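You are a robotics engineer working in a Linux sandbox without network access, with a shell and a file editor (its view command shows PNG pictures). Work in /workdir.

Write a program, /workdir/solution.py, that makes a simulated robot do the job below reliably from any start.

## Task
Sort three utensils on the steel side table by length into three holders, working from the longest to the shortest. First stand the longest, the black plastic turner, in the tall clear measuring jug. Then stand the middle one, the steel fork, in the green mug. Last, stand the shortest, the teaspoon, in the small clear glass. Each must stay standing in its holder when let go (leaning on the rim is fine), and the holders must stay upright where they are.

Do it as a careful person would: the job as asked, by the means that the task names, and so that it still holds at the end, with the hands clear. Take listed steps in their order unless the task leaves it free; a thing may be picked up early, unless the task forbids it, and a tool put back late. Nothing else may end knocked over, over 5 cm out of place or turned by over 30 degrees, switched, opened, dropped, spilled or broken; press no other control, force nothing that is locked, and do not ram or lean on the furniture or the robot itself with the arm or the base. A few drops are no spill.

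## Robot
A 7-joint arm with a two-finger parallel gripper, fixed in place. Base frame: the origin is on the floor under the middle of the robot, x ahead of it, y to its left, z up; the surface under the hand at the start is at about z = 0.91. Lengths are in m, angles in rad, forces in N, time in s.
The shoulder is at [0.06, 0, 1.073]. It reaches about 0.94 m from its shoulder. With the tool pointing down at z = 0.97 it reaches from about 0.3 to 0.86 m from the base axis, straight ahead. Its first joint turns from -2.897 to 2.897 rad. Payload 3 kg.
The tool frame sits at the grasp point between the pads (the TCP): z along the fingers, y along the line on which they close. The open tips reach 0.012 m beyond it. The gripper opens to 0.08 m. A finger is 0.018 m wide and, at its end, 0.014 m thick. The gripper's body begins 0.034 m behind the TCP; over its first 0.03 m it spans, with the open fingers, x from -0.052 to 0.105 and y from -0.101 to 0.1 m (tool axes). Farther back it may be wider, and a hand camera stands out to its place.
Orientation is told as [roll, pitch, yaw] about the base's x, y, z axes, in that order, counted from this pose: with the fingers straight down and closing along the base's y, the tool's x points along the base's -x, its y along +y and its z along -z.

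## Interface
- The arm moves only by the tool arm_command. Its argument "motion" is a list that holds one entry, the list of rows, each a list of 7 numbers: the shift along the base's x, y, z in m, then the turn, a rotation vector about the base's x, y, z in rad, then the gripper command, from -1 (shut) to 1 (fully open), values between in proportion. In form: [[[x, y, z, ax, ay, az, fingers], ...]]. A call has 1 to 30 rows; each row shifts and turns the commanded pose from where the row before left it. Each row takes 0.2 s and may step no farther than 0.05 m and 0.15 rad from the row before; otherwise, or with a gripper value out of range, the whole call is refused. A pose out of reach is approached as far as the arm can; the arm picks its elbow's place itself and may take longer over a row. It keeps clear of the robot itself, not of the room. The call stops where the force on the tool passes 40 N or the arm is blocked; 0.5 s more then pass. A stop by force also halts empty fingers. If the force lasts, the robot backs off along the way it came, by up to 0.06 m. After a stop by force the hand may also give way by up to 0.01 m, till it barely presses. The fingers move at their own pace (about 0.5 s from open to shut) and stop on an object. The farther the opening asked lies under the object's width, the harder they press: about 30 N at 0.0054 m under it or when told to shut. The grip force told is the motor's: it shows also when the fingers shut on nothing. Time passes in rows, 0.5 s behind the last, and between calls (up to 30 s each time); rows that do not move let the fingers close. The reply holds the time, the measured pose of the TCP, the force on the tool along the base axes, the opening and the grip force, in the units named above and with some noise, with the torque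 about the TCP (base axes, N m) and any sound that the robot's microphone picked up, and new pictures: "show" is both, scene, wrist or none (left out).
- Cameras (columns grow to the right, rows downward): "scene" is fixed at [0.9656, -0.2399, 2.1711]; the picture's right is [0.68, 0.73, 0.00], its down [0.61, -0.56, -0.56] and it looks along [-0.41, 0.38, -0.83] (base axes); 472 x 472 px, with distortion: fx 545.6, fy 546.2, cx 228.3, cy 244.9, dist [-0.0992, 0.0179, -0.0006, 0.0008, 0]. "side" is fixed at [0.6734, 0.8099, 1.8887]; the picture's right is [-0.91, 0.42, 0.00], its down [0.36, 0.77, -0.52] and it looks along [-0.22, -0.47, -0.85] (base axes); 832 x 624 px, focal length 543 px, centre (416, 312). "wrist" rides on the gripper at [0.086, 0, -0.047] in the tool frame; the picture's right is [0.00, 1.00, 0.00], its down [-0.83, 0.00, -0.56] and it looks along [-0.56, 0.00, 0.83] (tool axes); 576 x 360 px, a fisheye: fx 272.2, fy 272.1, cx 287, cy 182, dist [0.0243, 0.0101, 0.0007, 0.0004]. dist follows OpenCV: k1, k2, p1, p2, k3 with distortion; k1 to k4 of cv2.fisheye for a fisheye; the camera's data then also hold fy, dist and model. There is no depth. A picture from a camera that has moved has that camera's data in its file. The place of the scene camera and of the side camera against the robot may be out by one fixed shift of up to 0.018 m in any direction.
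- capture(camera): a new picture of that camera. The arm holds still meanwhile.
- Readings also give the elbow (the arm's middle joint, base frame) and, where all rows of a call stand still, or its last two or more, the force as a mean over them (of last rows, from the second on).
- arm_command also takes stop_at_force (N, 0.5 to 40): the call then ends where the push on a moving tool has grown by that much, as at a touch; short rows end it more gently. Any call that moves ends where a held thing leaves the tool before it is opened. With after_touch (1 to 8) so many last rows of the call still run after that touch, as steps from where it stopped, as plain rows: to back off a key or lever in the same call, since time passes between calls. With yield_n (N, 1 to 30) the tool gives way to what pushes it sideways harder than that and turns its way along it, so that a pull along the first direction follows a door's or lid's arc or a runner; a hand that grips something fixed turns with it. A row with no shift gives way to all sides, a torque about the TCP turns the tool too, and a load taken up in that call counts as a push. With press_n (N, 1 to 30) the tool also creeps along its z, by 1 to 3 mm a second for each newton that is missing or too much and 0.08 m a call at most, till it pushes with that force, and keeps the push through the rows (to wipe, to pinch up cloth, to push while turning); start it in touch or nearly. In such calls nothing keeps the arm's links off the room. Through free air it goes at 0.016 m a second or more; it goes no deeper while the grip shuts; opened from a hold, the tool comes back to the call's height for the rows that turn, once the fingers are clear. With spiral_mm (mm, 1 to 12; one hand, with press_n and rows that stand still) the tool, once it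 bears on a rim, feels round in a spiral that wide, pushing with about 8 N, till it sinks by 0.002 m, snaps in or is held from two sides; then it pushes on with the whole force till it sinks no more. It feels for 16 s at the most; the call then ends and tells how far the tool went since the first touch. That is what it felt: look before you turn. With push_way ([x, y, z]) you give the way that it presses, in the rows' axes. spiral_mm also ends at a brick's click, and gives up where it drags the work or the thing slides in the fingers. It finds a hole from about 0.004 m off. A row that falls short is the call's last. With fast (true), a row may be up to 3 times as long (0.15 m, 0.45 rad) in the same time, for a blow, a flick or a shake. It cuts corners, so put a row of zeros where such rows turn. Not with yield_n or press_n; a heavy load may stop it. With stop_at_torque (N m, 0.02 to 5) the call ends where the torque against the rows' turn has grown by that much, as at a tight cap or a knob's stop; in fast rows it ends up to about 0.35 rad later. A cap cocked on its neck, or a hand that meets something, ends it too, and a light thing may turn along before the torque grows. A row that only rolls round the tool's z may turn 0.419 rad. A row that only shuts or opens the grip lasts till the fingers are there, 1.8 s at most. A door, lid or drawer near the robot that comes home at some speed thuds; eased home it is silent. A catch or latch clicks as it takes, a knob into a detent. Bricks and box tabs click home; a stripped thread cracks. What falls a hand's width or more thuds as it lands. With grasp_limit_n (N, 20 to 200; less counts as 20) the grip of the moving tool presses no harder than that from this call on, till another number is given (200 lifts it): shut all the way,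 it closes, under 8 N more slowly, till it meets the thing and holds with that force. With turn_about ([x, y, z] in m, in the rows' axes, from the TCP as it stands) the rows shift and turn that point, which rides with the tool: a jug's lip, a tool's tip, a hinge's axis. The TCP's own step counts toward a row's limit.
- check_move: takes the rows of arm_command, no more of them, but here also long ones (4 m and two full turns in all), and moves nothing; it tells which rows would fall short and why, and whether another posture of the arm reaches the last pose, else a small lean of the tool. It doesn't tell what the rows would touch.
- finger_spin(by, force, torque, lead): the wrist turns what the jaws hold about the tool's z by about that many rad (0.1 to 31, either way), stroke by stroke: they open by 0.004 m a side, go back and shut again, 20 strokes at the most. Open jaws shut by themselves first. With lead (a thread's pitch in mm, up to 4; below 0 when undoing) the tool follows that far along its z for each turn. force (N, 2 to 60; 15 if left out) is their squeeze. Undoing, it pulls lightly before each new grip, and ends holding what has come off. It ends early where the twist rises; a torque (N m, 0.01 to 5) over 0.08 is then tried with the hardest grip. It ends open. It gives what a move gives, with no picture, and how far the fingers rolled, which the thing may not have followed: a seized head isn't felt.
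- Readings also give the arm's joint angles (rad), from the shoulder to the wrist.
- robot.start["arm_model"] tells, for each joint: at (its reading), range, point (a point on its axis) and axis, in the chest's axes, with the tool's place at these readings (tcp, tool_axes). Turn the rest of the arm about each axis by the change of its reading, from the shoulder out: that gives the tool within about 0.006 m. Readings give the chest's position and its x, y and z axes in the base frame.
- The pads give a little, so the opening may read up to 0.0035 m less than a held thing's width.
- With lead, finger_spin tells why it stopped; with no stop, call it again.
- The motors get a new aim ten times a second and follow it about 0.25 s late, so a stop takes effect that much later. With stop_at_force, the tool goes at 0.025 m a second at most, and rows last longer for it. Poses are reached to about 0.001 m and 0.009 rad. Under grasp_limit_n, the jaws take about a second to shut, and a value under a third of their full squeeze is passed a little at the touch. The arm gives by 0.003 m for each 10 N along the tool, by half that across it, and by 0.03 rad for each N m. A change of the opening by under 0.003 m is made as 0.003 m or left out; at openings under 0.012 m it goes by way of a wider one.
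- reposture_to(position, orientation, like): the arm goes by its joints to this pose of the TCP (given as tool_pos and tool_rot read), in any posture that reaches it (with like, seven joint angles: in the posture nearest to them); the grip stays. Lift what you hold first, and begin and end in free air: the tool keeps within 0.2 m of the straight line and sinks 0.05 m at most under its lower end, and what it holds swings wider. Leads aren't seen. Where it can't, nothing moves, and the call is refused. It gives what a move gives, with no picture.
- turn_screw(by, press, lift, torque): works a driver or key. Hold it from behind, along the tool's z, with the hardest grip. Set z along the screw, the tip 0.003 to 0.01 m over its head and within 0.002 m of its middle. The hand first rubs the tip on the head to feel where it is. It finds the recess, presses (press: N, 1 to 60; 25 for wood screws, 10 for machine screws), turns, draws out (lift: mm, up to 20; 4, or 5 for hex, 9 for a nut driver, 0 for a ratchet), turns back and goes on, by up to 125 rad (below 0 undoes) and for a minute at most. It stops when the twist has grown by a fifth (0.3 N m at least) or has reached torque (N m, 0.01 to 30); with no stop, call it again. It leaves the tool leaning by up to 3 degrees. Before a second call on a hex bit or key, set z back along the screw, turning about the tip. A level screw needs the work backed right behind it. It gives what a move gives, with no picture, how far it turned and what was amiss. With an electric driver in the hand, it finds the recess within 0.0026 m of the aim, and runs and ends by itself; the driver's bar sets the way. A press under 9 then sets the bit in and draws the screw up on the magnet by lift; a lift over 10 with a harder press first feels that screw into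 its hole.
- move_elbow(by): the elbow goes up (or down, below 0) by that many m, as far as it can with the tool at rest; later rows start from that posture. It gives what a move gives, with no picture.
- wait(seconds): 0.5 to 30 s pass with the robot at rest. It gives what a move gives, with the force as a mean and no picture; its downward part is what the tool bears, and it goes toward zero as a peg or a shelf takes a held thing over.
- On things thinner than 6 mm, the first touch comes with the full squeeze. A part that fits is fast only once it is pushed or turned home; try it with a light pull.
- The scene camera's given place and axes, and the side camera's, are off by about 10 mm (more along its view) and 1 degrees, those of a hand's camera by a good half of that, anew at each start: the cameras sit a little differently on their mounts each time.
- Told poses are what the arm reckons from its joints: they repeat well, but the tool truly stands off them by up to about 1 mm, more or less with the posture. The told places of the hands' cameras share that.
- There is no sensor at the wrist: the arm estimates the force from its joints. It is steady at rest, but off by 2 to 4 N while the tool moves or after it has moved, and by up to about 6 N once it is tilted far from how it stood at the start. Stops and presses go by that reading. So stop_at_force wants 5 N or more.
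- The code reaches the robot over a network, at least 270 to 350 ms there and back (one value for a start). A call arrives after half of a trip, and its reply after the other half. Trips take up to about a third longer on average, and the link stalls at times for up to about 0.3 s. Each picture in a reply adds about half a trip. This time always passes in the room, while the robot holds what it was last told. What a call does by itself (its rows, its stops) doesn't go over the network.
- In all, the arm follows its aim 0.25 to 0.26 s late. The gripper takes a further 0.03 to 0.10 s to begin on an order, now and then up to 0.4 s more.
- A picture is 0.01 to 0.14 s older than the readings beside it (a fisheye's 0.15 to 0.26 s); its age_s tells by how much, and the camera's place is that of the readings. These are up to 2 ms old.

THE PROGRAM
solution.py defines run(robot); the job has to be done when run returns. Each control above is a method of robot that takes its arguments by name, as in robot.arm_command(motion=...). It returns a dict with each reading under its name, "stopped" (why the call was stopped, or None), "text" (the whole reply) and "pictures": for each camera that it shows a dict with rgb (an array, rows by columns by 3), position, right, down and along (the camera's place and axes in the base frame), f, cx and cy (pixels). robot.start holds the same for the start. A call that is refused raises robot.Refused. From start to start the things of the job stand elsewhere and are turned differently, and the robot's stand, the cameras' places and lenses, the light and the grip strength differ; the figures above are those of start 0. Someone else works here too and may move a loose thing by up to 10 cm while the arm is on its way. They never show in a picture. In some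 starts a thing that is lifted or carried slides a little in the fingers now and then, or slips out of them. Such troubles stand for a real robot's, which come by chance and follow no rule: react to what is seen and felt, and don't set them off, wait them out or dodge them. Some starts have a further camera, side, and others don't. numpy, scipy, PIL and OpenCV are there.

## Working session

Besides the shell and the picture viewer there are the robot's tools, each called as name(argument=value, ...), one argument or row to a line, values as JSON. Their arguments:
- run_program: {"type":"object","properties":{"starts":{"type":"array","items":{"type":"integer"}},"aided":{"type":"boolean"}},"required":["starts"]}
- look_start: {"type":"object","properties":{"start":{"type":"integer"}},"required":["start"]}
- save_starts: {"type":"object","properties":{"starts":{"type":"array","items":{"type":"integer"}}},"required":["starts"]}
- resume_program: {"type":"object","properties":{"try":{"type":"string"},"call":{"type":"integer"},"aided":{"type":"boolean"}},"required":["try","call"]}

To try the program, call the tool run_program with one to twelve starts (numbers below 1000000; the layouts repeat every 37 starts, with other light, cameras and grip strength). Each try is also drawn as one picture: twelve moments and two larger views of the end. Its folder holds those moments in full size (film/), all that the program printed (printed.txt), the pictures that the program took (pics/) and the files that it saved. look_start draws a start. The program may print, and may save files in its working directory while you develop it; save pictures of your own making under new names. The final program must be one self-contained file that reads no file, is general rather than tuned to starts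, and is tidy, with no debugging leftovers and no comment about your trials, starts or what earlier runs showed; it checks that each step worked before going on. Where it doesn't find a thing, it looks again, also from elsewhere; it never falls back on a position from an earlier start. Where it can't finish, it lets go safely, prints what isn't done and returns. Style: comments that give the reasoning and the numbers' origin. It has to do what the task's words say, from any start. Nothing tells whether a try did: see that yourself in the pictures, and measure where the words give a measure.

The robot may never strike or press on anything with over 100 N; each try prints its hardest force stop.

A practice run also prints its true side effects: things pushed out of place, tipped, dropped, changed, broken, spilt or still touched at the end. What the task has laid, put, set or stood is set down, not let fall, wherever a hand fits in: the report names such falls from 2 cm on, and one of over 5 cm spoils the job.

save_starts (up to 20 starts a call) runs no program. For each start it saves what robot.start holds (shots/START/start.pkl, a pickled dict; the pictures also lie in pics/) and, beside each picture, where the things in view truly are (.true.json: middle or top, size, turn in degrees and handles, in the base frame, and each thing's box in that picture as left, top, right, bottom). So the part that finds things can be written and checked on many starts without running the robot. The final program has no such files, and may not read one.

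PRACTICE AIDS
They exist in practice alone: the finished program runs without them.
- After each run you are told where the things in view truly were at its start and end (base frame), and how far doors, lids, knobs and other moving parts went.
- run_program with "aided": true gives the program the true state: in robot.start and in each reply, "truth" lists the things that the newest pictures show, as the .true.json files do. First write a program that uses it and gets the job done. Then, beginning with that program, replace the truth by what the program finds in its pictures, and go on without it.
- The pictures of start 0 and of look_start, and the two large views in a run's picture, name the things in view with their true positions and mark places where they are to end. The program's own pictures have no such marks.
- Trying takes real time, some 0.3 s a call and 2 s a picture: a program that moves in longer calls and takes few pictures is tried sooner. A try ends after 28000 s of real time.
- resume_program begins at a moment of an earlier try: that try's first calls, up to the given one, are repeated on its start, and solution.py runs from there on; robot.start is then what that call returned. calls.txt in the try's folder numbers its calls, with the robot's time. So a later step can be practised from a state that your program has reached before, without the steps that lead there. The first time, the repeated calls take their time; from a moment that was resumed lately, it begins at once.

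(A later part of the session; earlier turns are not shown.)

```bash
cd /workdir; cat shots/4/pics/*.true.json; echo; python3 -c "
import pickle, json, glob
for i in range(4,20):
    s=pickle.load(open(f'shots/{i}/start.pkl','rb'))
    print(i, s['tool_pos'], s['tool_rot'], {c:(p['rgb'].shape[:2], p['position'].tolist(), p['f']) for c,p in s['pictures'].items()})
    th={}
    for f in glob.glob(f'shots/{i}/pics/*.true.json'):
        for t in json.load(open(f))['things']:
            if 'size' in t: th[t['name']]=t
    for n in sorted(th):
        t=th[n]; print('    ',n,t['centre'],t['size'],t['yaw'],t['tilt'],t['foot_top_z'])
"
```

```text
{"time_s": 0.0, "things": [{"name": "black turner", "centre": [0.186, 0.429, 0.932], "size": [0.211, 0.084, 0.025], "yaw": -85.0, "tilt": 2, "foot_top_z": [0.915, 0.949], "box": [142, 258, 171, 291]}, {"name": "measuring jug", "centre": [0.7, 0.18, 0.982], "size": [0.173, 0.12, 0.145], "yaw": 104.0, "tilt": 0, "foot_top_z": [0.91, 1.055], "handles": [[0.681, 0.258, 0.99]], "box": [315, 284, 375, 370]}, {"name": "fork", "centre": [0.474, 0.388, 0.921], "size": [0.195, 0.025, 0.022], "yaw": -48.0, "tilt": 0, "foot_top_z": [0.91, 0.932], "handles": [[0.456, 0.409, 0.917]], "box": [226, 275, 271, 305]}, {"name": "tea mug", "centre": [0.397, 0.233, 0.957], "size": [0.116, 0.078, 0.095], "yaw": 155.0, "tilt": 0, "foot_top_z": [0.91, 1.005], "handles": [[0.349, 0.255, 0.965]], "box": [192, 290, 234, 339]}, {"name": "teaspoon", "centre": [0.566, 0.46, 0.917], "size": [0.14, 0.029, 0.014], "yaw": -180.0, "tilt": 0, "foot_top_z": [0.91, 0.924], "handles": [[0.586, 0.46, 0.917]], "box": [254, 273, 300, 281]}, {"name": "small glass", "centre": [0.302, 0.665, 0.95], "size": [0.064, 0.062, 0.08], "yaw": -94.0, "tilt": 0, "foot_top_z": [0.91, 0.989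], "box": [192, 219, 210, 246]}, {"name": "cured ham slice", "centre": [-0.027, 0.601, 0.958], "corners": [[-0.039, 0.583, 0.974], [0.001, 0.6, 0.958], [-0.03, 0.624, 0.951], [-0.043, 0.62, 0.952]], "top_z": 0.975, "own_corners": [[-0.002, 0.604, 0.951], [-0.035, 0.624, 0.951], [-0.042, 0.607, 0.973], [-0.018, 0.593, 0.972]], "lies_open": 0.38, "box": [100, 231, 113, 239]}, {"name": "cured ham slice", "centre": [0.052, 0.638, 0.953], "corners": [[0.026, 0.591, 0.954], [0.096, 0.66, 0.952], [0.085, 0.682, 0.953], [0.007, 0.609, 0.953]], "top_z": 0.958, "own_corners": [[0.07, 0.678, 0.953], [0.01, 0.621, 0.951], [0.033, 0.594, 0.957], [0.095, 0.654, 0.955]], "lies_open": 0.64}, {"name": "cured ham slice", "centre": [-0.032, 0.628, 0.96], "corners": [[-0.046, 0.608, 0.973], [0.0, 0.613, 0.964], [-0.028, 0.66, 0.963], [-0.064, 0.621, 0.956]], "top_z": 0.977, "own_corners": [[0.0, 0.616, 0.966], [-0.044, 0.652, 0.968], [-0.064, 0.617, 0.958], [-0.037, 0.608, 0.975]], "lies_open": 0.54, "box": [98, 226, 114, 234]}, {"name": "white dish", "centre": [0.172, 0.478, 0.921], "size": [0.21, 0.21, 0.022], "yaw": 135.0, "tilt": 0, "foot_top_z": [0.91, 0.932], "box": [119, 248, 185, 284]}, {"name": "cured ham slice", "centre": [-0.033, 0.631, 0.95], "corners": [[-0.09, 0.641, 0.95], [-0.024, 0.573, 0.95], [0.028, 0.609, 0.95], [-0.053, 0.693, 0.95]], "top_z": 0.95, "own_corners": [[0.027, 0.62, 0.95], [-0.053, 0.693, 0.95], [-0.089, 0.634, 0.95], [-0.024, 0.573, 0.95]], "lies_open": 1.0, "box": [95, 225, 119, 239]}, {"name": "cured ham slice", "centre": [-0.013, 0.661, 0.956], "corners": [[0.002, 0.631, 0.953], [0.023, 0.647, 0.954], [-0.006, 0.694, 0.954], [-0.046, 0.663, 0.953]], "top_z": 0.972, "own_corners": [[0.023, 0.647, 0.954], [-0.015, 0.683, 0.966], [-0.046, 0.663, 0.953], [-0.015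, 0.653, 0.968]], "lies_open": 0.37, "box": [109, 223, 125, 234]}, {"name": "ham slice", "centre": [0.009, 0.683, 0.961], "corners": [[-0.013, 0.661, 0.963], [0.035, 0.672, 0.959], [0.015, 0.711, 0.965], [-0.003, 0.704, 0.969]], "top_z": 0.978, "own_corners": [[0.026, 0.686, 0.976], [0.002, 0.709, 0.964], [-0.014, 0.664, 0.966], [0.021, 0.667, 0.969]], "lies_open": 0.46, "box": [115, 220, 130, 228]}, {"name": "cured ham slice", "centre": [-0.064, 0.635, 0.957], "corners": [[-0.078, 0.608, 0.954], [-0.041, 0.631, 0.953], [-0.041, 0.648, 0.953], [-0.076, 0.654, 0.972]], "top_z": 0.975, "own_corners": [[-0.042, 0.648, 0.955], [-0.063, 0.653, 0.972], [-0.076, 0.61, 0.964], [-0.054, 0.619, 0.951]], "lies_open": 0.31, "box": [93, 224, 104, 236]}, {"name": "ham slice", "centre": [0.012, 0.704, 0.959], "corners": [[-0.017, 0.692, 0.954], [0.033, 0.679, 0.961], [0.035, 0.715, 0.972], [-0.021, 0.72, 0.952]], "top_z": 0.982, "own_corners": [[0.025, 0.691, 0.981], [0.003, 0.708, 0.974], [-0.017, 0.692, 0.954], [0.032, 0.68, 0.957]], "lies_open": 0.35, "box": [121, 216, 133, 228]}, {"name": "ham slice", "centre": [0.037, 0.698, 0.95], "corners": [[0.042, 0.639, 0.95], [0.097, 0.681, 0.95], [0.011, 0.758, 0.95], [-0.02, 0.719, 0.95]], "top_z": 0.95, "own_corners": [[0.097, 0.681, 0.95], [0.031, 0.755, 0.95], [-0.02, 0.719, 0.95], [0.042, 0.639, 0.95]], "lies_open": 1.0, "box": [124, 219, 146, 231]}]}{"time_s": 0.0, "things": [{"name": "black turner", "centre": [0.186, 0.429, 0.932], "size": [0.211, 0.084, 0.025], "yaw": -85.0, "tilt": 2, "foot_top_z": [0.915, 0.949], "box": [508, 323, 641, 419]}, {"name": "measuring jug", "centre": [0.7, 0.18, 0.982], "size": [0.173, 0.12, 0.145], "yaw": 104.0, "tilt": 0, "foot_top_z": [0.91, 1.055], "handles": [[0.681, 0.258, 0.99]], "box": [75, 317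, 202, 460]}, {"name": "fork", "centre": [0.474, 0.388, 0.921], "size": [0.195, 0.025, 0.022], "yaw": -48.0, "tilt": 0, "foot_top_z": [0.91, 0.932], "handles": [[0.456, 0.409, 0.917]], "box": [317, 423, 469, 459]}, {"name": "tea mug", "centre": [0.397, 0.233, 0.957], "size": [0.116, 0.078, 0.095], "yaw": 155.0, "tilt": 0, "foot_top_z": [0.91, 1.005], "handles": [[0.349, 0.255, 0.965]], "box": [327, 300, 408, 383]}, {"name": "teaspoon", "centre": [0.566, 0.46, 0.917], "size": [0.14, 0.029, 0.014], "yaw": -180.0, "tilt": 0, "foot_top_z": [0.91, 0.924], "handles": [[0.586, 0.46, 0.917]], "box": [318, 482, 417, 553]}, {"name": "small glass", "centre": [0.302, 0.665, 0.95], "size": [0.064, 0.062, 0.08], "yaw": -94.0, "tilt": 0, "foot_top_z": [0.91, 0.989], "box": [632, 446, 699, 532]}, {"name": "cured ham slice", "centre": [-0.027, 0.601, 0.958], "corners": [[-0.039, 0.583, 0.974], [0.001, 0.6, 0.958], [-0.03, 0.624, 0.951], [-0.043, 0.62, 0.952]], "top_z": 0.975, "own_corners": [[-0.002, 0.604, 0.951], [-0.035, 0.624, 0.951], [-0.042, 0.607, 0.973], [-0.018, 0.593, 0.972]], "lies_open": 0.38, "box": [746, 331, 770, 361]}, {"name": "cured ham slice", "centre": [0.052, 0.638, 0.953], "corners": [[0.026, 0.591, 0.954], [0.096, 0.66, 0.952], [0.085, 0.682, 0.953], [0.007, 0.609, 0.953]], "top_z": 0.958, "own_corners": [[0.07, 0.678, 0.953], [0.01, 0.621, 0.951], [0.033, 0.594, 0.957], [0.095, 0.654, 0.955]], "lies_open": 0.64, "box": [735, 358, 775, 418]}, {"name": "cured ham slice", "centre": [-0.032, 0.628, 0.96], "corners": [[-0.046, 0.608, 0.973], [0.0, 0.613, 0.964], [-0.028, 0.66, 0.963], [-0.064, 0.621, 0.956]], "top_z": 0.977, "own_corners": [[0.0, 0.616, 0.966], [-0.044, 0.652, 0.968], [-0.064, 0.617, 0.958], [-0.037, 0.608, 0.975]], "lies_open": 0.54, "box": [756, 337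, 801, 366]}, {"name": "white dish", "centre": [0.172, 0.478, 0.921], "size": [0.21, 0.21, 0.022], "yaw": 135.0, "tilt": 0, "foot_top_z": [0.91, 0.932], "box": [525, 334, 676, 430]}, {"name": "cured ham slice", "centre": [-0.033, 0.631, 0.95], "corners": [[-0.09, 0.641, 0.95], [-0.024, 0.573, 0.95], [0.028, 0.609, 0.95], [-0.053, 0.693, 0.95]], "top_z": 0.95, "own_corners": [[0.027, 0.62, 0.95], [-0.053, 0.693, 0.95], [-0.089, 0.634, 0.95], [-0.024, 0.573, 0.95]], "lies_open": 1.0, "box": [730, 343, 829, 381]}, {"name": "cured ham slice", "centre": [-0.013, 0.661, 0.956], "corners": [[0.002, 0.631, 0.953], [0.023, 0.647, 0.954], [-0.006, 0.694, 0.954], [-0.046, 0.663, 0.953]], "top_z": 0.972, "own_corners": [[0.023, 0.647, 0.954], [-0.015, 0.683, 0.966], [-0.046, 0.663, 0.953], [-0.015, 0.653, 0.968]], "lies_open": 0.37, "box": [764, 362, 811, 383]}, {"name": "ham slice", "centre": [0.009, 0.683, 0.961], "corners": [[-0.013, 0.661, 0.963], [0.035, 0.672, 0.959], [0.015, 0.711, 0.965], [-0.003, 0.704, 0.969]], "top_z": 0.978, "own_corners": [[0.026, 0.686, 0.976], [0.002, 0.709, 0.964], [-0.014, 0.664, 0.966], [0.021, 0.667, 0.969]], "lies_open": 0.46, "box": [784, 370, 825, 398]}, {"name": "cured ham slice", "centre": [-0.064, 0.635, 0.957], "corners": [[-0.078, 0.608, 0.954], [-0.041, 0.631, 0.953], [-0.041, 0.648, 0.953], [-0.076, 0.654, 0.972]], "top_z": 0.975, "own_corners": [[-0.042, 0.648, 0.955], [-0.063, 0.653, 0.972], [-0.076, 0.61, 0.964], [-0.054, 0.619, 0.951]], "lies_open": 0.31, "box": [778, 335, 814, 354]}, {"name": "ham slice", "centre": [0.012, 0.704, 0.959], "corners": [[-0.017, 0.692, 0.954], [0.033, 0.679, 0.961], [0.035, 0.715, 0.972], [-0.021, 0.72, 0.952]], "top_z": 0.982, "own_corners": [[0.025, 0.691, 0.981], [0.003, 0.708, 0.974], [-0.017, 0.692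, 0.954], [0.032, 0.68, 0.957]], "lies_open": 0.35, "box": [790, 382, 832, 405]}, {"name": "ham slice", "centre": [0.037, 0.698, 0.95], "corners": [[0.042, 0.639, 0.95], [0.097, 0.681, 0.95], [0.011, 0.758, 0.95], [-0.02, 0.719, 0.95]], "top_z": 0.95, "own_corners": [[0.097, 0.681, 0.95], [0.031, 0.755, 0.95], [-0.02, 0.719, 0.95], [0.042, 0.639, 0.95]], "lies_open": 1.0, "box": [763, 384, 832, 421]}]}{"time_s": 0.0, "things": [{"name": "black turner", "centre": [0.186, 0.429, 0.932], "size": [0.211, 0.084, 0.025], "yaw": -85.0, "tilt": 2, "foot_top_z": [0.915, 0.949], "box": [187, 107, 315, 157]}, {"name": "measuring jug", "centre": [0.7, 0.18, 0.982], "size": [0.173, 0.12, 0.145], "yaw": 104.0, "tilt": 0, "foot_top_z": [0.91, 1.055], "handles": [[0.681, 0.258, 0.99]], "box": [141, 281, 211, 349]}, {"name": "fork", "centre": [0.474, 0.388, 0.921], "size": [0.195, 0.025, 0.022], "yaw": -48.0, "tilt": 0, "foot_top_z": [0.91, 0.932], "handles": [[0.456, 0.409, 0.917]], "box": [212, 228, 275, 274]}, {"name": "tea mug", "centre": [0.397, 0.233, 0.957], "size": [0.116, 0.078, 0.095], "yaw": 155.0, "tilt": 0, "foot_top_z": [0.91, 1.005], "handles": [[0.349, 0.255, 0.965]], "box": [138, 215, 189, 273]}, {"name": "teaspoon", "centre": [0.566, 0.46, 0.917], "size": [0.14, 0.029, 0.014], "yaw": -180.0, "tilt": 0, "foot_top_z": [0.91, 0.924], "handles": [[0.586, 0.46, 0.917]], "box": [269, 258, 280, 289]}, {"name": "small glass", "centre": [0.302, 0.665, 0.95], "size": [0.064, 0.062, 0.08], "yaw": -94.0, "tilt": 0, "foot_top_z": [0.91, 0.989], "box": [362, 178, 403, 229]}, {"name": "cured ham slice", "centre": [-0.027, 0.601, 0.958], "corners": [[-0.039, 0.583, 0.974], [0.001, 0.6, 0.958], [-0.03, 0.624, 0.951], [-0.043, 0.62, 0.952]], "top_z": 0.975, "own_corners": [[-0.002, 0.604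, 0.951], [-0.035, 0.624, 0.951], [-0.042, 0.607, 0.973], [-0.018, 0.593, 0.972]], "lies_open": 0.38, "box": [362, -9, 388, 28]}, {"name": "cured ham slice", "centre": [0.052, 0.638, 0.953], "corners": [[0.026, 0.591, 0.954], [0.096, 0.66, 0.952], [0.085, 0.682, 0.953], [0.007, 0.609, 0.953]], "top_z": 0.958, "own_corners": [[0.07, 0.678, 0.953], [0.01, 0.621, 0.951], [0.033, 0.594, 0.957], [0.095, 0.654, 0.955]], "lies_open": 0.64, "box": [361, 29, 417, 96]}, {"name": "cured ham slice", "centre": [-0.032, 0.628, 0.96], "corners": [[-0.046, 0.608, 0.973], [0.0, 0.613, 0.964], [-0.028, 0.66, 0.963], [-0.064, 0.621, 0.956]], "top_z": 0.977, "own_corners": [[0.0, 0.616, 0.966], [-0.044, 0.652, 0.968], [-0.064, 0.617, 0.958], [-0.037, 0.608, 0.975]], "lies_open": 0.54, "box": [371, -22, 420, 32]}, {"name": "white dish", "centre": [0.172, 0.478, 0.921], "size": [0.21, 0.21, 0.022], "yaw": 135.0, "tilt": 0, "foot_top_z": [0.91, 0.932], "box": [216, 67, 345, 183]}, {"name": "cured ham slice", "centre": [-0.033, 0.631, 0.95], "corners": [[-0.09, 0.641, 0.95], [-0.024, 0.573, 0.95], [0.028, 0.609, 0.95], [-0.053, 0.693, 0.95]], "top_z": 0.95, "own_corners": [[0.027, 0.62, 0.95], [-0.053, 0.693, 0.95], [-0.089, 0.634, 0.95], [-0.024, 0.573, 0.95]], "lies_open": 1.0, "box": [344, -43, 446, 49]}, {"name": "cured ham slice", "centre": [-0.013, 0.661, 0.956], "corners": [[0.002, 0.631, 0.953], [0.023, 0.647, 0.954], [-0.006, 0.694, 0.954], [-0.046, 0.663, 0.953]], "top_z": 0.972, "own_corners": [[0.023, 0.647, 0.954], [-0.015, 0.683, 0.966], [-0.046, 0.663, 0.953], [-0.015, 0.653, 0.968]], "lies_open": 0.37, "box": [385, -6, 436, 50]}, {"name": "ham slice", "centre": [0.009, 0.683, 0.961], "corners": [[-0.013, 0.661, 0.963], [0.035, 0.672, 0.959], [0.015, 0.711, 0.965], [-0.003, 0.704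, 0.969]], "top_z": 0.978, "own_corners": [[0.026, 0.686, 0.976], [0.002, 0.709, 0.964], [-0.014, 0.664, 0.966], [0.021, 0.667, 0.969]], "lies_open": 0.46, "box": [410, 20, 449, 61]}, {"name": "cured ham slice", "centre": [-0.064, 0.635, 0.957], "corners": [[-0.078, 0.608, 0.954], [-0.041, 0.631, 0.953], [-0.041, 0.648, 0.953], [-0.076, 0.654, 0.972]], "top_z": 0.975, "own_corners": [[-0.042, 0.648, 0.955], [-0.063, 0.653, 0.972], [-0.076, 0.61, 0.964], [-0.054, 0.619, 0.951]], "lies_open": 0.31, "box": [379, -34, 424, -1]}, {"name": "ham slice", "centre": [0.012, 0.704, 0.959], "corners": [[-0.017, 0.692, 0.954], [0.033, 0.679, 0.961], [0.035, 0.715, 0.972], [-0.021, 0.72, 0.952]], "top_z": 0.982, "own_corners": [[0.025, 0.691, 0.981], [0.003, 0.708, 0.974], [-0.017, 0.692, 0.954], [0.032, 0.68, 0.957]], "lies_open": 0.35, "box": [416, 16, 458, 65]}, {"name": "ham slice", "centre": [0.037, 0.698, 0.95], "corners": [[0.042, 0.639, 0.95], [0.097, 0.681, 0.95], [0.011, 0.758, 0.95], [-0.02, 0.719, 0.95]], "top_z": 0.95, "own_corners": [[0.097, 0.681, 0.95], [0.031, 0.755, 0.95], [-0.02, 0.719, 0.95], [0.042, 0.639, 0.95]], "lies_open": 1.0, "box": [393, 13, 473, 103]}]}
4 [0.0783, 0.4865, 1.2925] [0.0, 0.0, 0.0] {'scene': ((472, 472), [0.5136, -0.4725, 1.5785], 371.7), 'wrist': ((360, 576), [-0.0076, 0.4866, 1.3414], 272.2), 'side': ((624, 832), [0.8689, 0.8986, 1.5762], 697.3)}
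     black turner [0.186, 0.429, 0.932] [0.211, 0.084, 0.025] -85.0 2 [0.915, 0.949]
     fork [0.474, 0.388, 0.921] [0.195, 0.025, 0.022] -48.0 0 [0.91, 0.932]
     measuring jug [0.7, 0.18, 0.982] [0.173, 0.12, 0.145] 104.0 0 [0.91, 1.055]
     small glass [0.302, 0.665, 0.95] [0.064, 0.062, 0.08] -94.0 0 [0.91, 0.989]
     tea mug [0.397, 0.233, 0.957] [0.116, 0.078, 0.095] 155.0 0 [0.91, 1.005]
     teaspoon [0.566, 0.46, 0.917] [0.14, 0.029, 0.014] -180.0 0 [0.91, 0.924]
     white dish [0.172, 0.478, 0.921] [0.21, 0.21, 0.022] 135.0 0 [0.91, 0.932]
5 [0.3075, 0.285, 1.3263] [-0.004, 0.0, 0.01] {'scene': ((472, 472), [1.0854, 0.1141, 1.9302], 434.5), 'wrist': ((360, 576), [0.2214, 0.2842, 1.376], 272.2), 'side': ((624, 832), [0.6413, -0.3676, 1.9284], 699.1)}
     black turner [0.186, 0.288, 0.932] [0.211, 0.084, 0.025] -85.0 2 [0.915, 0.949]
     fork [0.699, 0.047, 0.921] [0.195, 0.025, 0.022] -33.0 0 [0.91, 0.932]
     measuring jug [0.579, -0.139, 0.982] [0.173, 0.12, 0.145] -82.0 0 [0.91, 1.055]
     small glass [0.68, 0.252, 0.95] [0.064, 0.062, 0.08] -84.0 0 [0.91, 0.989]
     tea mug [0.43, 0.182, 0.957] [0.116, 0.078, 0.095] 102.0 0 [0.91, 1.005]
     teaspoon [0.655, 0.537, 0.917] [0.14, 0.029, 0.014] -139.0 0 [0.91, 0.924]
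     white dish [0.172, 0.337, 0.921] [0.21, 0.21, 0.022] 135.0 0 [0.91, 0.932]
6 [0.3718, 0.373, 1.2892] [0.0, -0.002, 0.002] {'scene': ((472, 472), [0.7275, -0.2884, 1.7076], 445.6), 'wrist': ((360, 576), [0.2857, 0.3726, 1.3374], 272.2), 'side': ((624, 832), [0.7955, 0.7942, 1.6713], 587.4)}
     black turner [0.186, 0.358, 0.932] [0.211, 0.084, 0.025] -85.0 2 [0.915, 0.949]
     fork [0.625, 0.297, 0.921] [0.195, 0.025, 0.022] -37.0 0 [0.91, 0.932]
     measuring jug [0.51, 0.01, 0.982] [0.173, 0.12, 0.145] -122.0 0 [0.91, 1.055]
     small glass [0.457, 0.409, 0.95] [0.064, 0.062, 0.08] -61.0 0 [0.91, 0.989]
     tea mug [0.418, 0.164, 0.957] [0.116, 0.078, 0.095] 50.0 0 [0.91, 1.005]
     teaspoon [0.522, 0.53, 0.917] [0.14, 0.029, 0.014] -77.0 0 [0.91, 0.924]
     white dish [0.172, 0.407, 0.921] [0.21, 0.21, 0.022] 135.0 0 [0.91, 0.932]
7 [0.3603, 0.196, 1.2932] [0.0, 0.0, 0.0] {'scene': ((472, 472), [0.9417, -0.2225, 1.7882], 437.9), 'wrist': ((360, 576), [0.2745, 0.1962, 1.3416], 272.2), 'side': ((624, 832), [0.1651, 1.1468, 2.0299], 857.2)}
     black turner [0.186, 0.358, 0.932] [0.211, 0.084, 0.025] -85.0 2 [0.915, 0.949]
     fork [0.783, 0.124, 0.921] [0.195, 0.025, 0.022] 76.0 0 [0.91, 0.932]
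     measuring jug [0.493, 0.182, 0.982] [0.173, 0.12, 0.145] -168.0 0 [0.91, 1.055]
     small glass [0.33, 0.53, 0.95] [0.064, 0.062, 0.08] 116.0 0 [0.91, 0.989]
     tea mug [0.656, 0.335, 0.957] [0.116, 0.078, 0.095] -135.0 0 [0.91, 1.005]
     teaspoon [0.697, 0.564, 0.917] [0.14, 0.029, 0.014] 117.0 0 [0.91, 0.924]
8 [0.156, 0.3712, 1.2744] [0.0, 0.002, 0.0] {'scene': ((472, 472), [1.0951, -0.0597, 1.8808], 391.1), 'wrist': ((360, 576), [0.0705, 0.3711, 1.3232], 272.2), 'side': ((624, 832), [0.9227, 1.0637, 2.1392], 834.0)}
     black turner [0.151, 0.394, 0.932] [0.211, 0.084, 0.025] -85.0 2 [0.915, 0.949]
     fork [0.801, 0.405, 0.921] [0.195, 0.025, 0.022] -4.0 0 [0.91, 0.932]
     measuring jug [0.647, -0.107, 0.982] [0.173, 0.12, 0.145] 137.0 0 [0.91, 1.055]
     small glass [0.437, 0.46, 0.95] [0.064, 0.062, 0.08] -97.0 0 [0.91, 0.989]
     tea mug [0.716, 0.152, 0.957] [0.116, 0.078, 0.095] -65.0 0 [0.91, 1.005]
     teaspoon [0.578, 0.358, 0.917] [0.14, 0.029, 0.014] 142.0 0 [0.91, 0.924]
     white dish [0.136, 0.443, 0.921] [0.21, 0.21, 0.022] 135.0 0 [0.91, 0.932]
9 [0.5506, 0.065, 1.2893] [0.0, 0.0, -0.002] {'scene': ((472, 472), [-0.2454, 0.6385, 1.6916], 406.1), 'wrist': ((360, 576), [0.4649, 0.065, 1.3379], 272.2), 'side': ((624, 832), [0.4471, 0.8905, 1.8771], 614.1)}
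     black turner [0.186, 0.429, 0.932] [0.211, 0.084, 0.025] -85.0 2 [0.915, 0.949]
     fork [0.757, 0.416, 0.921] [0.195, 0.025, 0.022] -2.0 0 [0.91, 0.932]
     measuring jug [0.675, 0.167, 0.982] [0.173, 0.12, 0.145] -83.0 0 [0.91, 1.055]
     small glass [0.434, 0.536, 0.95] [0.064, 0.062, 0.08] 118.0 0 [0.91, 0.989]
     tea mug [0.384, 0.224, 0.957] [0.116, 0.078, 0.095] -7.0 0 [0.91, 1.005]
     teaspoon [0.355, 0.727, 0.917] [0.14, 0.029, 0.014] -74.0 0 [0.91, 0.924]
10 [0.1195, 0.5203, 1.3197] [0.0, 0.0, 0.0] {'scene': ((472, 472), [1.1432, 0.1759, 1.7451], 410.3), 'wrist': ((360, 576), [0.0334, 0.5202, 1.3686], 272.2), 'side': ((624, 832), [0.522, 1.1101, 1.6119], 554.7)}
     black turner [0.116, 0.358, 0.932] [0.211, 0.084, 0.025] -85.0 2 [0.915, 0.949]
     drain shelf [-0.033, 0.626, 0.931] [0.138, 0.286, 0.035] 133.0 0 [0.914, 0.949]
     fork [0.745, 0.439, 0.921] [0.195, 0.025, 0.022] 137.0 0 [0.91, 0.932]
     measuring jug [0.618, 0.115, 0.982] [0.173, 0.12, 0.145] 120.0 0 [0.91, 1.055]
     small glass [0.414, 0.337, 0.95] [0.064, 0.062, 0.08] 85.0 0 [0.91, 0.989]
     tea mug [0.256, 0.182, 0.957] [0.116, 0.078, 0.095] -177.0 0 [0.91, 1.005]
     teaspoon [0.438, 0.727, 0.917] [0.14, 0.029, 0.014] -124.0 0 [0.91, 0.924]
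     white dish [0.101, 0.407, 0.921] [0.21, 0.21, 0.022] 135.0 0 [0.91, 0.932]
11 [0.2476, 0.2938, 1.274] [-0.002, 0.002, 0.002] {'scene': ((472, 472), [0.6324, -0.3486, 1.8087], 439.4), 'wrist': ((360, 576), [0.1618, 0.2935, 1.3224], 272.2), 'side': ((624, 832), [0.7008, 0.8238, 1.8095], 614.9)}
     black turner [0.151, 0.323, 0.932] [0.211, 0.084, 0.025] -85.0 2 [0.915, 0.949]
     fork [0.67, 0.163, 0.921] [0.195, 0.025, 0.022] -59.0 0 [0.91, 0.932]
     measuring jug [0.554, 0.029, 0.982] [0.173, 0.12, 0.145] -22.0 0 [0.91, 1.055]
     small glass [0.385, 0.305, 0.95] [0.064, 0.062, 0.08] 59.0 0 [0.91, 0.989]
     tea mug [0.501, 0.356, 0.957] [0.116, 0.078, 0.095] -10.0 0 [0.91, 1.005]
     teaspoon [0.7, 0.482, 0.917] [0.14, 0.029, 0.014] -49.0 0 [0.91, 0.924]
     white dish [0.136, 0.372, 0.921] [0.21, 0.21, 0.022] 135.0 0 [0.91, 0.932]
12 [0.0594, 0.3708, 1.3609] [0.0, 0.002, -0.002] {'scene': ((472, 472), [0.5168, -0.2547, 1.8569], 402.9), 'wrist': ((360, 576), [-0.0262, 0.3712, 1.4098], 272.2), 'side': ((624, 832), [0.8057, 0.6092, 1.8711], 544.0)}
     black turner [0.151, 0.323, 0.932] [0.211, 0.084, 0.025] -85.0 2 [0.915, 0.949]
     fork [0.699, 0.312, 0.921] [0.195, 0.025, 0.022] 166.0 0 [0.91, 0.932]
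     measuring jug [0.39, 0.069, 0.982] [0.173, 0.12, 0.145] -31.0 0 [0.91, 1.055]
     small glass [0.491, 0.667, 0.95] [0.064, 0.062, 0.08] -11.0 0 [0.91, 0.989]
     tea mug [0.519, 0.156, 0.957] [0.116, 0.078, 0.095] 49.0 0 [0.91, 1.005]
     teaspoon [0.642, 0.547, 0.917] [0.14, 0.029, 0.014] 130.0 0 [0.91, 0.924]
     white dish [0.136, 0.372, 0.921] [0.21, 0.21, 0.022] 135.0 0 [0.91, 0.932]
13 [0.4151, 0.3047, 1.3626] [0.0, 0.0, 0.0] {'scene': ((472, 472), [0.9849, -0.1674, 1.6838], 410.9), 'wrist': ((360, 576), [0.3288, 0.3048, 1.4108], 272.2), 'side': ((624, 832), [0.6178, 0.9775, 1.6835], 565.7)}
     black turner [0.151, 0.394, 0.932] [0.211, 0.084, 0.025] -85.0 2 [0.915, 0.949]
     fork [0.482, 0.543, 0.921] [0.195, 0.025, 0.022] 113.0 0 [0.91, 0.932]
     measuring jug [0.545, 0.022, 0.982] [0.173, 0.12, 0.145] -78.0 0 [0.91, 1.055]
     small glass [0.583, 0.409, 0.95] [0.064, 0.062, 0.08] -82.0 0 [0.91, 0.989]
     tea mug [0.41, 0.283, 0.957] [0.116, 0.078, 0.095] -139.0 0 [0.91, 1.005]
     teaspoon [0.506, 0.67, 0.917] [0.14, 0.029, 0.014] -39.0 0 [0.91, 0.924]
14 [0.495, -0.0927, 1.3539] [0.0, 0.0, 0.002] {'scene': ((472, 472), [-0.1994, 0.5936, 1.6641], 404.6), 'wrist': ((360, 576), [0.4092, -0.0931, 1.4025], 272.2), 'side': ((624, 832), [0.5547, 0.7446, 1.9168], 581.5)}
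     black turner [0.186, 0.288, 0.932] [0.211, 0.084, 0.025] -85.0 2 [0.915, 0.949]
     fork [0.78, 0.134, 0.921] [0.195, 0.025, 0.022] 167.0 0 [0.91, 0.932]
     measuring jug [0.668, -0.009, 0.982] [0.173, 0.12, 0.145] 103.0 0 [0.91, 1.055]
     small glass [0.681, 0.405, 0.95] [0.064, 0.062, 0.08] -102.0 0 [0.91, 0.989]
     tea mug [0.509, 0.396, 0.957] [0.116, 0.078, 0.095] 63.0 0 [0.91, 1.005]
     teaspoon [0.628, 0.554, 0.917] [0.14, 0.029, 0.014] 123.0 0 [0.91, 0.924]
15 [0.3375, -0.4347, 1.3445] [0.0, 0.0, 0.002] {'scene': ((472, 472), [0.6248, 0.5546, 1.7102], 361.4), 'wrist': ((360, 576), [0.2519, -0.4347, 1.3932], 272.2), 'side': ((624, 832), [1.0218, -0.7059, 1.6594], 752.2)}
     black turner [0.435, 0.122, 0.932] [0.211, 0.084, 0.025] -129.0 2 [0.915, 0.949]
     fork [0.759, -0.149, 0.921] [0.195, 0.025, 0.022] -93.0 0 [0.91, 0.932]
     measuring jug [0.466, -0.405, 0.982] [0.173, 0.12, 0.145] -142.0 0 [0.91, 1.055]
     small glass [0.881, -0.108, 0.95] [0.064, 0.062, 0.08] -167.0 0 [0.91, 0.989]
     tea mug [0.545, -0.086, 0.957] [0.116, 0.078, 0.095] 126.0 0 [0.91, 1.005]
     teaspoon [0.645, 0.094, 0.917] [0.14, 0.029, 0.014] 123.0 0 [0.91, 0.924]
16 [0.3857, 0.379, 1.3354] [0.0, 0.0, 0.0] {'scene': ((472, 472), [0.0364, 0.8735, 1.6414], 395.4), 'wrist': ((360, 576), [0.3001, 0.3791, 1.3842], 272.2), 'side': ((624, 832), [0.8989, -0.2637, 1.6415], 702.3)}
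     black turner [0.116, 0.358, 0.932] [0.211, 0.084, 0.025] -85.0 2 [0.915, 0.949]
     fork [0.622, 0.361, 0.921] [0.195, 0.025, 0.022] 129.0 0 [0.91, 0.932]
     measuring jug [0.603, 0.075, 0.982] [0.173, 0.12, 0.145] -60.0 0 [0.91, 1.055]
     small glass [0.192, 0.535, 0.95] [0.064, 0.062, 0.08] -55.0 0 [0.91, 0.989]
     tea mug [0.365, 0.301, 0.957] [0.116, 0.078, 0.095] 174.0 0 [0.91, 1.005]
     teaspoon [0.464, 0.396, 0.917] [0.14, 0.029, 0.014] -10.0 0 [0.91, 0.924]
17 [0.4269, 0.2312, 1.3404] [0.0, -0.002, 0.002] {'scene': ((472, 472), [1.0184, -0.3516, 1.7807], 467.4), 'wrist': ((360, 576), [0.341, 0.231, 1.3887], 272.2), 'side': ((624, 832), [0.8522, 1.0831, 2.0072], 857.2)}
     black turner [0.186, 0.288, 0.932] [0.211, 0.084, 0.025] -85.0 2 [0.915, 0.949]
     fork [0.763, 0.159, 0.921] [0.195, 0.025, 0.022] -132.0 0 [0.91, 0.932]
     measuring jug [0.654, -0.155, 0.982] [0.173, 0.12, 0.145] -109.0 0 [0.91, 1.055]
     small glass [0.452, 0.487, 0.95] [0.064, 0.062, 0.08] -162.0 0 [0.91, 0.989]
     tea mug [0.435, 0.07, 0.957] [0.116, 0.078, 0.095] 100.0 0 [0.91, 1.005]
     teaspoon [0.662, 0.369, 0.917] [0.14, 0.029, 0.014] -131.0 0 [0.91, 0.924]
18 [0.5276, 0.0664, 1.2841] [0.0, 0.0, 0.0] {'scene': ((472, 472), [0.7929, 1.014, 1.7389], 389.7), 'wrist': ((360, 576), [0.4417, 0.0665, 1.3325], 272.2), 'side': ((624, 832), [0.0648, 1.2637, 1.9476], 733.7)}
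     black turner [0.186, 0.358, 0.932] [0.211, 0.084, 0.025] -85.0 2 [0.915, 0.949]
     fork [0.542, 0.235, 0.921] [0.195, 0.025, 0.022] 30.0 0 [0.91, 0.932]
     measuring jug [0.642, -0.027, 0.982] [0.173, 0.12, 0.145] 20.0 0 [0.91, 1.055]
     small glass [0.721, 0.534, 0.95] [0.064, 0.062, 0.08] -57.0 0 [0.91, 0.989]
     tea mug [0.437, 0.41, 0.957] [0.116, 0.078, 0.095] 87.0 0 [0.91, 1.005]
     teaspoon [0.45, 0.762, 0.917] [0.14, 0.029, 0.014] 41.0 0 [0.91, 0.924]
19 [0.252, 0.3155, 1.3647] [0.0, 0.0, 0.0] {'scene': ((472, 472), [0.9588, 0.7854, 1.7321], 395.7), 'wrist': ((360, 576), [0.1662, 0.3158, 1.4135], 272.2), 'side': ((624, 832), [0.5367, -0.3695, 1.8951], 609.2)}
     black turner [0.186, 0.358, 0.932] [0.211, 0.084, 0.025] -85.0 2 [0.915, 0.949]
     fork [0.674, 0.292, 0.921] [0.195, 0.025, 0.022] 175.0 0 [0.91, 0.932]
     measuring jug [0.689, -0.088, 0.982] [0.173, 0.12, 0.145] 172.0 0 [0.91, 1.055]
     small glass [0.558, 0.578, 0.95] [0.064, 0.062, 0.08] 137.0 0 [0.91, 0.989]
     tea mug [0.468, 0.282, 0.957] [0.116, 0.078, 0.095] -122.0 0 [0.91, 1.005]
     teaspoon [0.325, 0.623, 0.917] [0.14, 0.029, 0.014] 87.0 0 [0.91, 0.924]
```

save_starts(
  starts=[20,21,22,23,24,25,26,27,28,29,30,31,32,33,34,35,36,37,38,39],
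)

```text
shots/20: start.pkl, pics/000_scene.true.json, pics/000_wrist.true.json, pics/000_side.true.json
shots/21: start.pkl, pics/000_scene.true.json, pics/000_wrist.true.json, pics/000_side.true.json
shots/22: start.pkl, pics/000_scene.true.json, pics/000_wrist.true.json, pics/000_side.true.json
shots/23: start.pkl, pics/000_scene.true.json, pics/000_wrist.true.json, pics/000_side.true.json
shots/24: start.pkl, pics/000_scene.true.json, pics/000_wrist.true.json, pics/000_side.true.json
shots/25: start.pkl, pics/000_scene.true.json, pics/000_wrist.true.json, pics/000_side.true.json
shots/26: start.pkl, pics/000_scene.true.json, pics/000_wrist.true.json, pics/000_side.true.json
shots/27: start.pkl, pics/000_scene.true.json, pics/000_wrist.true.json, pics/000_side.true.json
shots/28: start.pkl, pics/000_scene.true.json, pics/000_wrist.true.json, pics/000_side.true.json
shots/29: start.pkl, pics/000_scene.true.json, pics/000_wrist.true.json, pics/000_side.true.json
shots/30: start.pkl, pics/000_scene.true.json, pics/000_wrist.true.json, pics/000_side.true.json
shots/31: start.pkl, pics/000_scene.true.json, pics/000_wrist.true.json, pics/000_side.true.json
shots/32: start.pkl, pics/000_scene.true.json, pics/000_wrist.true.json, pics/000_side.true.json
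shots/33: start.pkl, pics/000_scene.true.json, pics/000_wrist.true.json, pics/000_side.true.json
shots/34: start.pkl, pics/000_scene.true.json, pics/000_wrist.true.json, pics/000_side.true.json
shots/35: start.pkl, pics/000_scene.true.json, pics/000_wrist.true.json, pics/000_side.true.json
shots/36: start.pkl, pics/000_scene.true.json, pics/000_wrist.true.json, pics/000_side.true.json
shots/37: start.pkl, pics/000_scene.true.json, pics/000_wrist.true.json, pics/000_side.true.json
shots/38: start.pkl, pics/000_scene.true.json, pics/000_wrist.true.json, pics/000_side.true.json
shots/39: start.pkl, pics/000_scene.true.json, pics/000_wrist.true.json, pics/000_side.true.json
```

```bash
cd /workdir; mkdir -p dev; cat > dev/common.py <<'E'
import pickle, json, glob, numpy as np, cv2
NAMES=['black turner','fork','teaspoon','measuring jug','tea mug','small glass']
def load(i):
    s=pickle.load(open(f'/workdir/shots/{i}/start.pkl','rb'))
    th={}
    for f in glob.glob(f'/workdir/shots/{i}/pics/*.true.json'):
        for t in json.load(open(f))['things']:
            if 'size' in t: th[t['name']]=t
    return s,th
def tile(ims,cols,w=None):
    if w: ims=[cv2.resize(i,(w,int(i.shape[0]*w/i.shape[1])),interpolation=cv2.INTER_AREA if w<i.shape[1] else cv2.INTER_CUBIC) for i in ims]
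    H=max(i.shape[0] for i in ims);W=max(i.shape[1] for i in ims)
    rows=(len(ims)+cols-1)//cols
    o=np.zeros((rows*H,cols*W,3),np.uint8)
    for k,i in enumerate(ims):
        if i.ndim==2: i=np.dstack([i]*3)
        o[k//cols*H:k//cols*H+i.shape[0],k%cols*W:k%cols*W+i.shape[1]]=i
    return o
def save(p,rgb): cv2.imwrite(p,np.ascontiguousarray(rgb[...,::-1]) if rgb.ndim==3 else rgb)
def lab(im,t):
    im=np.ascontiguousarray(im).copy(); cv2.putText(im,str(t),(5,20),0,0.7,(255,255,0),2); return im
E
cd dev; python3 -c "
from common import *
for k in range(0,40,12):
    save(f'sc{k}.png',tile([lab(load(i)[0]['pictures']['scene']['rgb'],i) for i in range(k,min(40,k+12))],4))
for i in range(20,40):
    s,th=load(i); print(i,s['tool_pos'],list(s['pictures']))
    print('   ',[(n[-5:],th[n]['centre'],th[n]['yaw']) for n in NAMES if n in th])
"
```

```text
20 [0.4865, 0.1078, 1.3043] ['scene', 'wrist', 'side']
    [('urner', [0.222, 0.323, 0.932], -85.0), ('fork', [0.789, 0.403, 0.921], 28.0), ('spoon', [0.615, 0.276, 0.917], 147.0), ('g jug', [0.717, 0.046, 0.982], 170.0), ('a mug', [0.394, 0.139, 0.957], -21.0), ('glass', [0.484, 0.445, 0.95], 64.0)]
21 [0.4691, -0.046, 1.3246] ['scene', 'wrist', 'side']
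    [('urner', [0.151, 0.394, 0.932], -85.0), ('fork', [0.609, 0.203, 0.921], 173.0), ('spoon', [0.419, 0.499, 0.917], 63.0), ('g jug', [0.464, 0.003, 0.982], 122.0), ('a mug', [0.419, 0.301, 0.957], -26.0), ('glass', [0.573, 0.457, 0.95], 63.0)]
22 [0.4902, 0.2616, 1.3214] ['scene', 'wrist', 'side']
    [('urner', [0.222, 0.394, 0.932], -85.0), ('fork', [0.494, 0.314, 0.921], 110.0), ('spoon', [0.361, 0.67, 0.917], -62.0), ('g jug', [0.595, 0.013, 0.982], 73.0), ('a mug', [0.709, 0.226, 0.957], 34.0), ('glass', [0.551, 0.668, 0.95], -49.0)]
23 [0.3989, -0.0494, 1.3559] ['scene', 'wrist', 'side']
    [('urner', [0.186, 0.288, 0.932], -85.0), ('fork', [0.75, 0.266, 0.921], 64.0), ('spoon', [0.448, 0.417, 0.917], -84.0), ('g jug', [0.559, -0.022, 0.982], 149.0), ('a mug', [0.461, 0.197, 0.957], 64.0), ('glass', [0.52, 0.511, 0.95], 147.0)]
24 [0.3009, 0.3136, 1.2764] ['scene', 'wrist', 'side']
    [('urner', [0.186, 0.429, 0.932], -85.0), ('fork', [0.696, 0.284, 0.921], -59.0), ('spoon', [0.564, 0.499, 0.917], 178.0), ('g jug', [0.502, 0.164, 0.982], -139.0), ('a mug', [0.449, 0.344, 0.957], -26.0), ('glass', [0.238, 0.653, 0.95], -83.0)]
25 [0.5097, -0.068, 1.3317] ['scene', 'wrist', 'side']
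    [('urner', [0.186, 0.358, 0.932], -85.0), ('fork', [0.518, 0.548, 0.921], -116.0), ('spoon', [0.682, 0.459, 0.917], -117.0), ('g jug', [0.866, 0.134, 0.982], 3.0), ('a mug', [0.481, 0.266, 0.957], -149.0), ('glass', [0.39, 0.415, 0.95], 146.0)]
26 [0.3099, 0.4175, 1.2762] ['scene', 'wrist', 'side']
    [('urner', [0.186, 0.358, 0.932], -85.0), ('fork', [0.725, 0.402, 0.921], -23.0), ('spoon', [0.26, 0.61, 0.917], -138.0), ('g jug', [0.567, 0.131, 0.982], 15.0), ('a mug', [0.466, 0.347, 0.957], 45.0), ('glass', [0.567, 0.495, 0.95], -90.0)]
27 [0.0726, 0.3872, 1.3231] ['scene', 'wrist', 'side']
    [('urner', [0.151, 0.394, 0.932], -85.0), ('fork', [0.728, 0.488, 0.921], 56.0), ('spoon', [0.573, 0.693, 0.917], 39.0), ('g jug', [0.631, 0.041, 0.982], -132.0), ('a mug', [0.485, 0.165, 0.957], 178.0), ('glass', [0.554, 0.563, 0.95], -64.0)]
28 [0.5447, 0.0738, 1.3166] ['scene', 'wrist', 'side']
    [('urner', [0.222, 0.394, 0.932], -85.0), ('fork', [0.73, 0.326, 0.921], 156.0), ('spoon', [0.404, 0.614, 0.917], -12.0), ('g jug', [0.598, 0.03, 0.982], 159.0), ('a mug', [0.602, 0.45, 0.957], -16.0), ('glass', [0.428, 0.415, 0.95], 87.0)]
29 [0.4718, 0.0831, 1.316] ['scene', 'wrist', 'side']
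    [('urner', [0.222, 0.323, 0.932], -85.0), ('fork', [0.699, 0.361, 0.921], -176.0), ('spoon', [0.581, 0.584, 0.917], 77.0), ('g jug', [0.705, 0.079, 0.982], 109.0), ('a mug', [0.415, 0.143, 0.957], -73.0), ('glass', [0.319, 0.528, 0.95], 102.0)]
30 [0.3767, 0.0989, 1.3381] ['scene', 'wrist', 'side']
    [('urner', [0.222, 0.394, 0.932], -85.0), ('fork', [0.759, 0.342, 0.921], 114.0), ('spoon', [0.734, 0.526, 0.917], 115.0), ('g jug', [0.612, -0.059, 0.982], 110.0), ('a mug', [0.717, 0.146, 0.957], -170.0), ('glass', [0.497, 0.487, 0.95], -122.0)]
31 [0.247, 0.4042, 1.2707] ['scene', 'wrist', 'side']
    [('urner', [0.222, 0.394, 0.932], -85.0), ('fork', [0.742, 0.477, 0.921], -34.0), ('spoon', [0.588, 0.492, 0.917], -25.0), ('g jug', [0.469, 0.207, 0.982], 176.0), ('a mug', [0.723, 0.302, 0.957], 139.0), ('glass', [0.484, 0.695, 0.95], -28.0)]
32 [0.4831, -0.1239, 1.3629] ['scene', 'wrist', 'side']
    [('urner', [0.222, 0.323, 0.932], -85.0), ('fork', [0.843, 0.231, 0.921], 41.0), ('spoon', [0.436, 0.637, 0.917], -160.0), ('g jug', [0.79, -0.011, 0.982], 51.0), ('a mug', [0.565, 0.331, 0.957], 167.0), ('glass', [0.451, 0.429, 0.95], 166.0)]
33 [0.2751, 0.3946, 1.3075] ['scene', 'wrist', 'side']
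    [('urner', [0.151, 0.323, 0.932], -85.0), ('fork', [0.745, 0.323, 0.921], 63.0), ('spoon', [0.599, 0.349, 0.917], -78.0), ('g jug', [0.791, 0.031, 0.982], 101.0), ('a mug', [0.491, -0.038, 0.957], 38.0), ('glass', [0.624, 0.499, 0.95], -33.0)]
34 [0.5293, 0.1101, 1.3175] ['scene', 'wrist', 'side']
    [('urner', [0.222, 0.323, 0.932], -85.0), ('fork', [0.745, 0.408, 0.921], 109.0), ('spoon', [0.494, 0.443, 0.917], 86.0), ('g jug', [0.524, -0.01, 0.982], 144.0), ('a mug', [0.459, 0.267, 0.957], 177.0), ('glass', [0.315, 0.477, 0.95], -48.0)]
35 [0.3524, 0.2299, 1.3215] ['scene', 'wrist', 'side']
    [('urner', [0.186, 0.429, 0.932], -85.0), ('fork', [0.672, 0.441, 0.921], -85.0), ('spoon', [0.37, 0.531, 0.917], 174.0), ('g jug', [0.686, 0.132, 0.982], -49.0), ('a mug', [0.493, 0.079, 0.957], -152.0), ('glass', [0.45, 0.689, 0.95], -84.0)]
36 [0.4146, 0.0333, 1.2966] ['scene', 'wrist', 'side']
    [('urner', [0.151, 0.394, 0.932], -85.0), ('fork', [0.652, 0.393, 0.921], 15.0), ('spoon', [0.58, 0.546, 0.917], 83.0), ('g jug', [0.584, -0.068, 0.982], -160.0), ('a mug', [0.411, 0.234, 0.957], -39.0), ('glass', [0.381, 0.603, 0.95], 88.0)]
37 [0.4321, 0.0598, 1.3522] ['scene', 'wrist', 'side']
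    [('urner', [0.186, 0.358, 0.932], -85.0), ('fork', [0.704, 0.472, 0.921], -136.0), ('spoon', [0.576, 0.701, 0.917], 3.0), ('g jug', [0.612, 0.158, 0.982], -10.0), ('a mug', [0.35, 0.168, 0.957], -17.0), ('glass', [0.427, 0.557, 0.95], 100.0)]
38 [0.4713, -0.0104, 1.307] ['scene', 'wrist', 'side']
    [('urner', [0.222, 0.323, 0.932], -85.0), ('fork', [0.723, 0.206, 0.921], -123.0), ('spoon', [0.764, 0.419, 0.917], -129.0), ('g jug', [0.473, 0.031, 0.982], 103.0), ('a mug', [0.548, 0.21, 0.957], 0.0), ('glass', [0.322, 0.522, 0.95], 117.0)]
39 [0.1502, 0.4612, 1.2834] ['scene', 'wrist', 'side']
    [('urner', [0.222, 0.394, 0.932], -85.0), ('fork', [0.525, 0.401, 0.921], 135.0), ('spoon', [0.709, 0.426, 0.917], -166.0), ('g jug', [0.548, 0.058, 0.982], -127.0), ('a mug', [0.446, 0.337, 0.957], -22.0), ('glass', [0.639, 0.649, 0.95], -6.0)]
```

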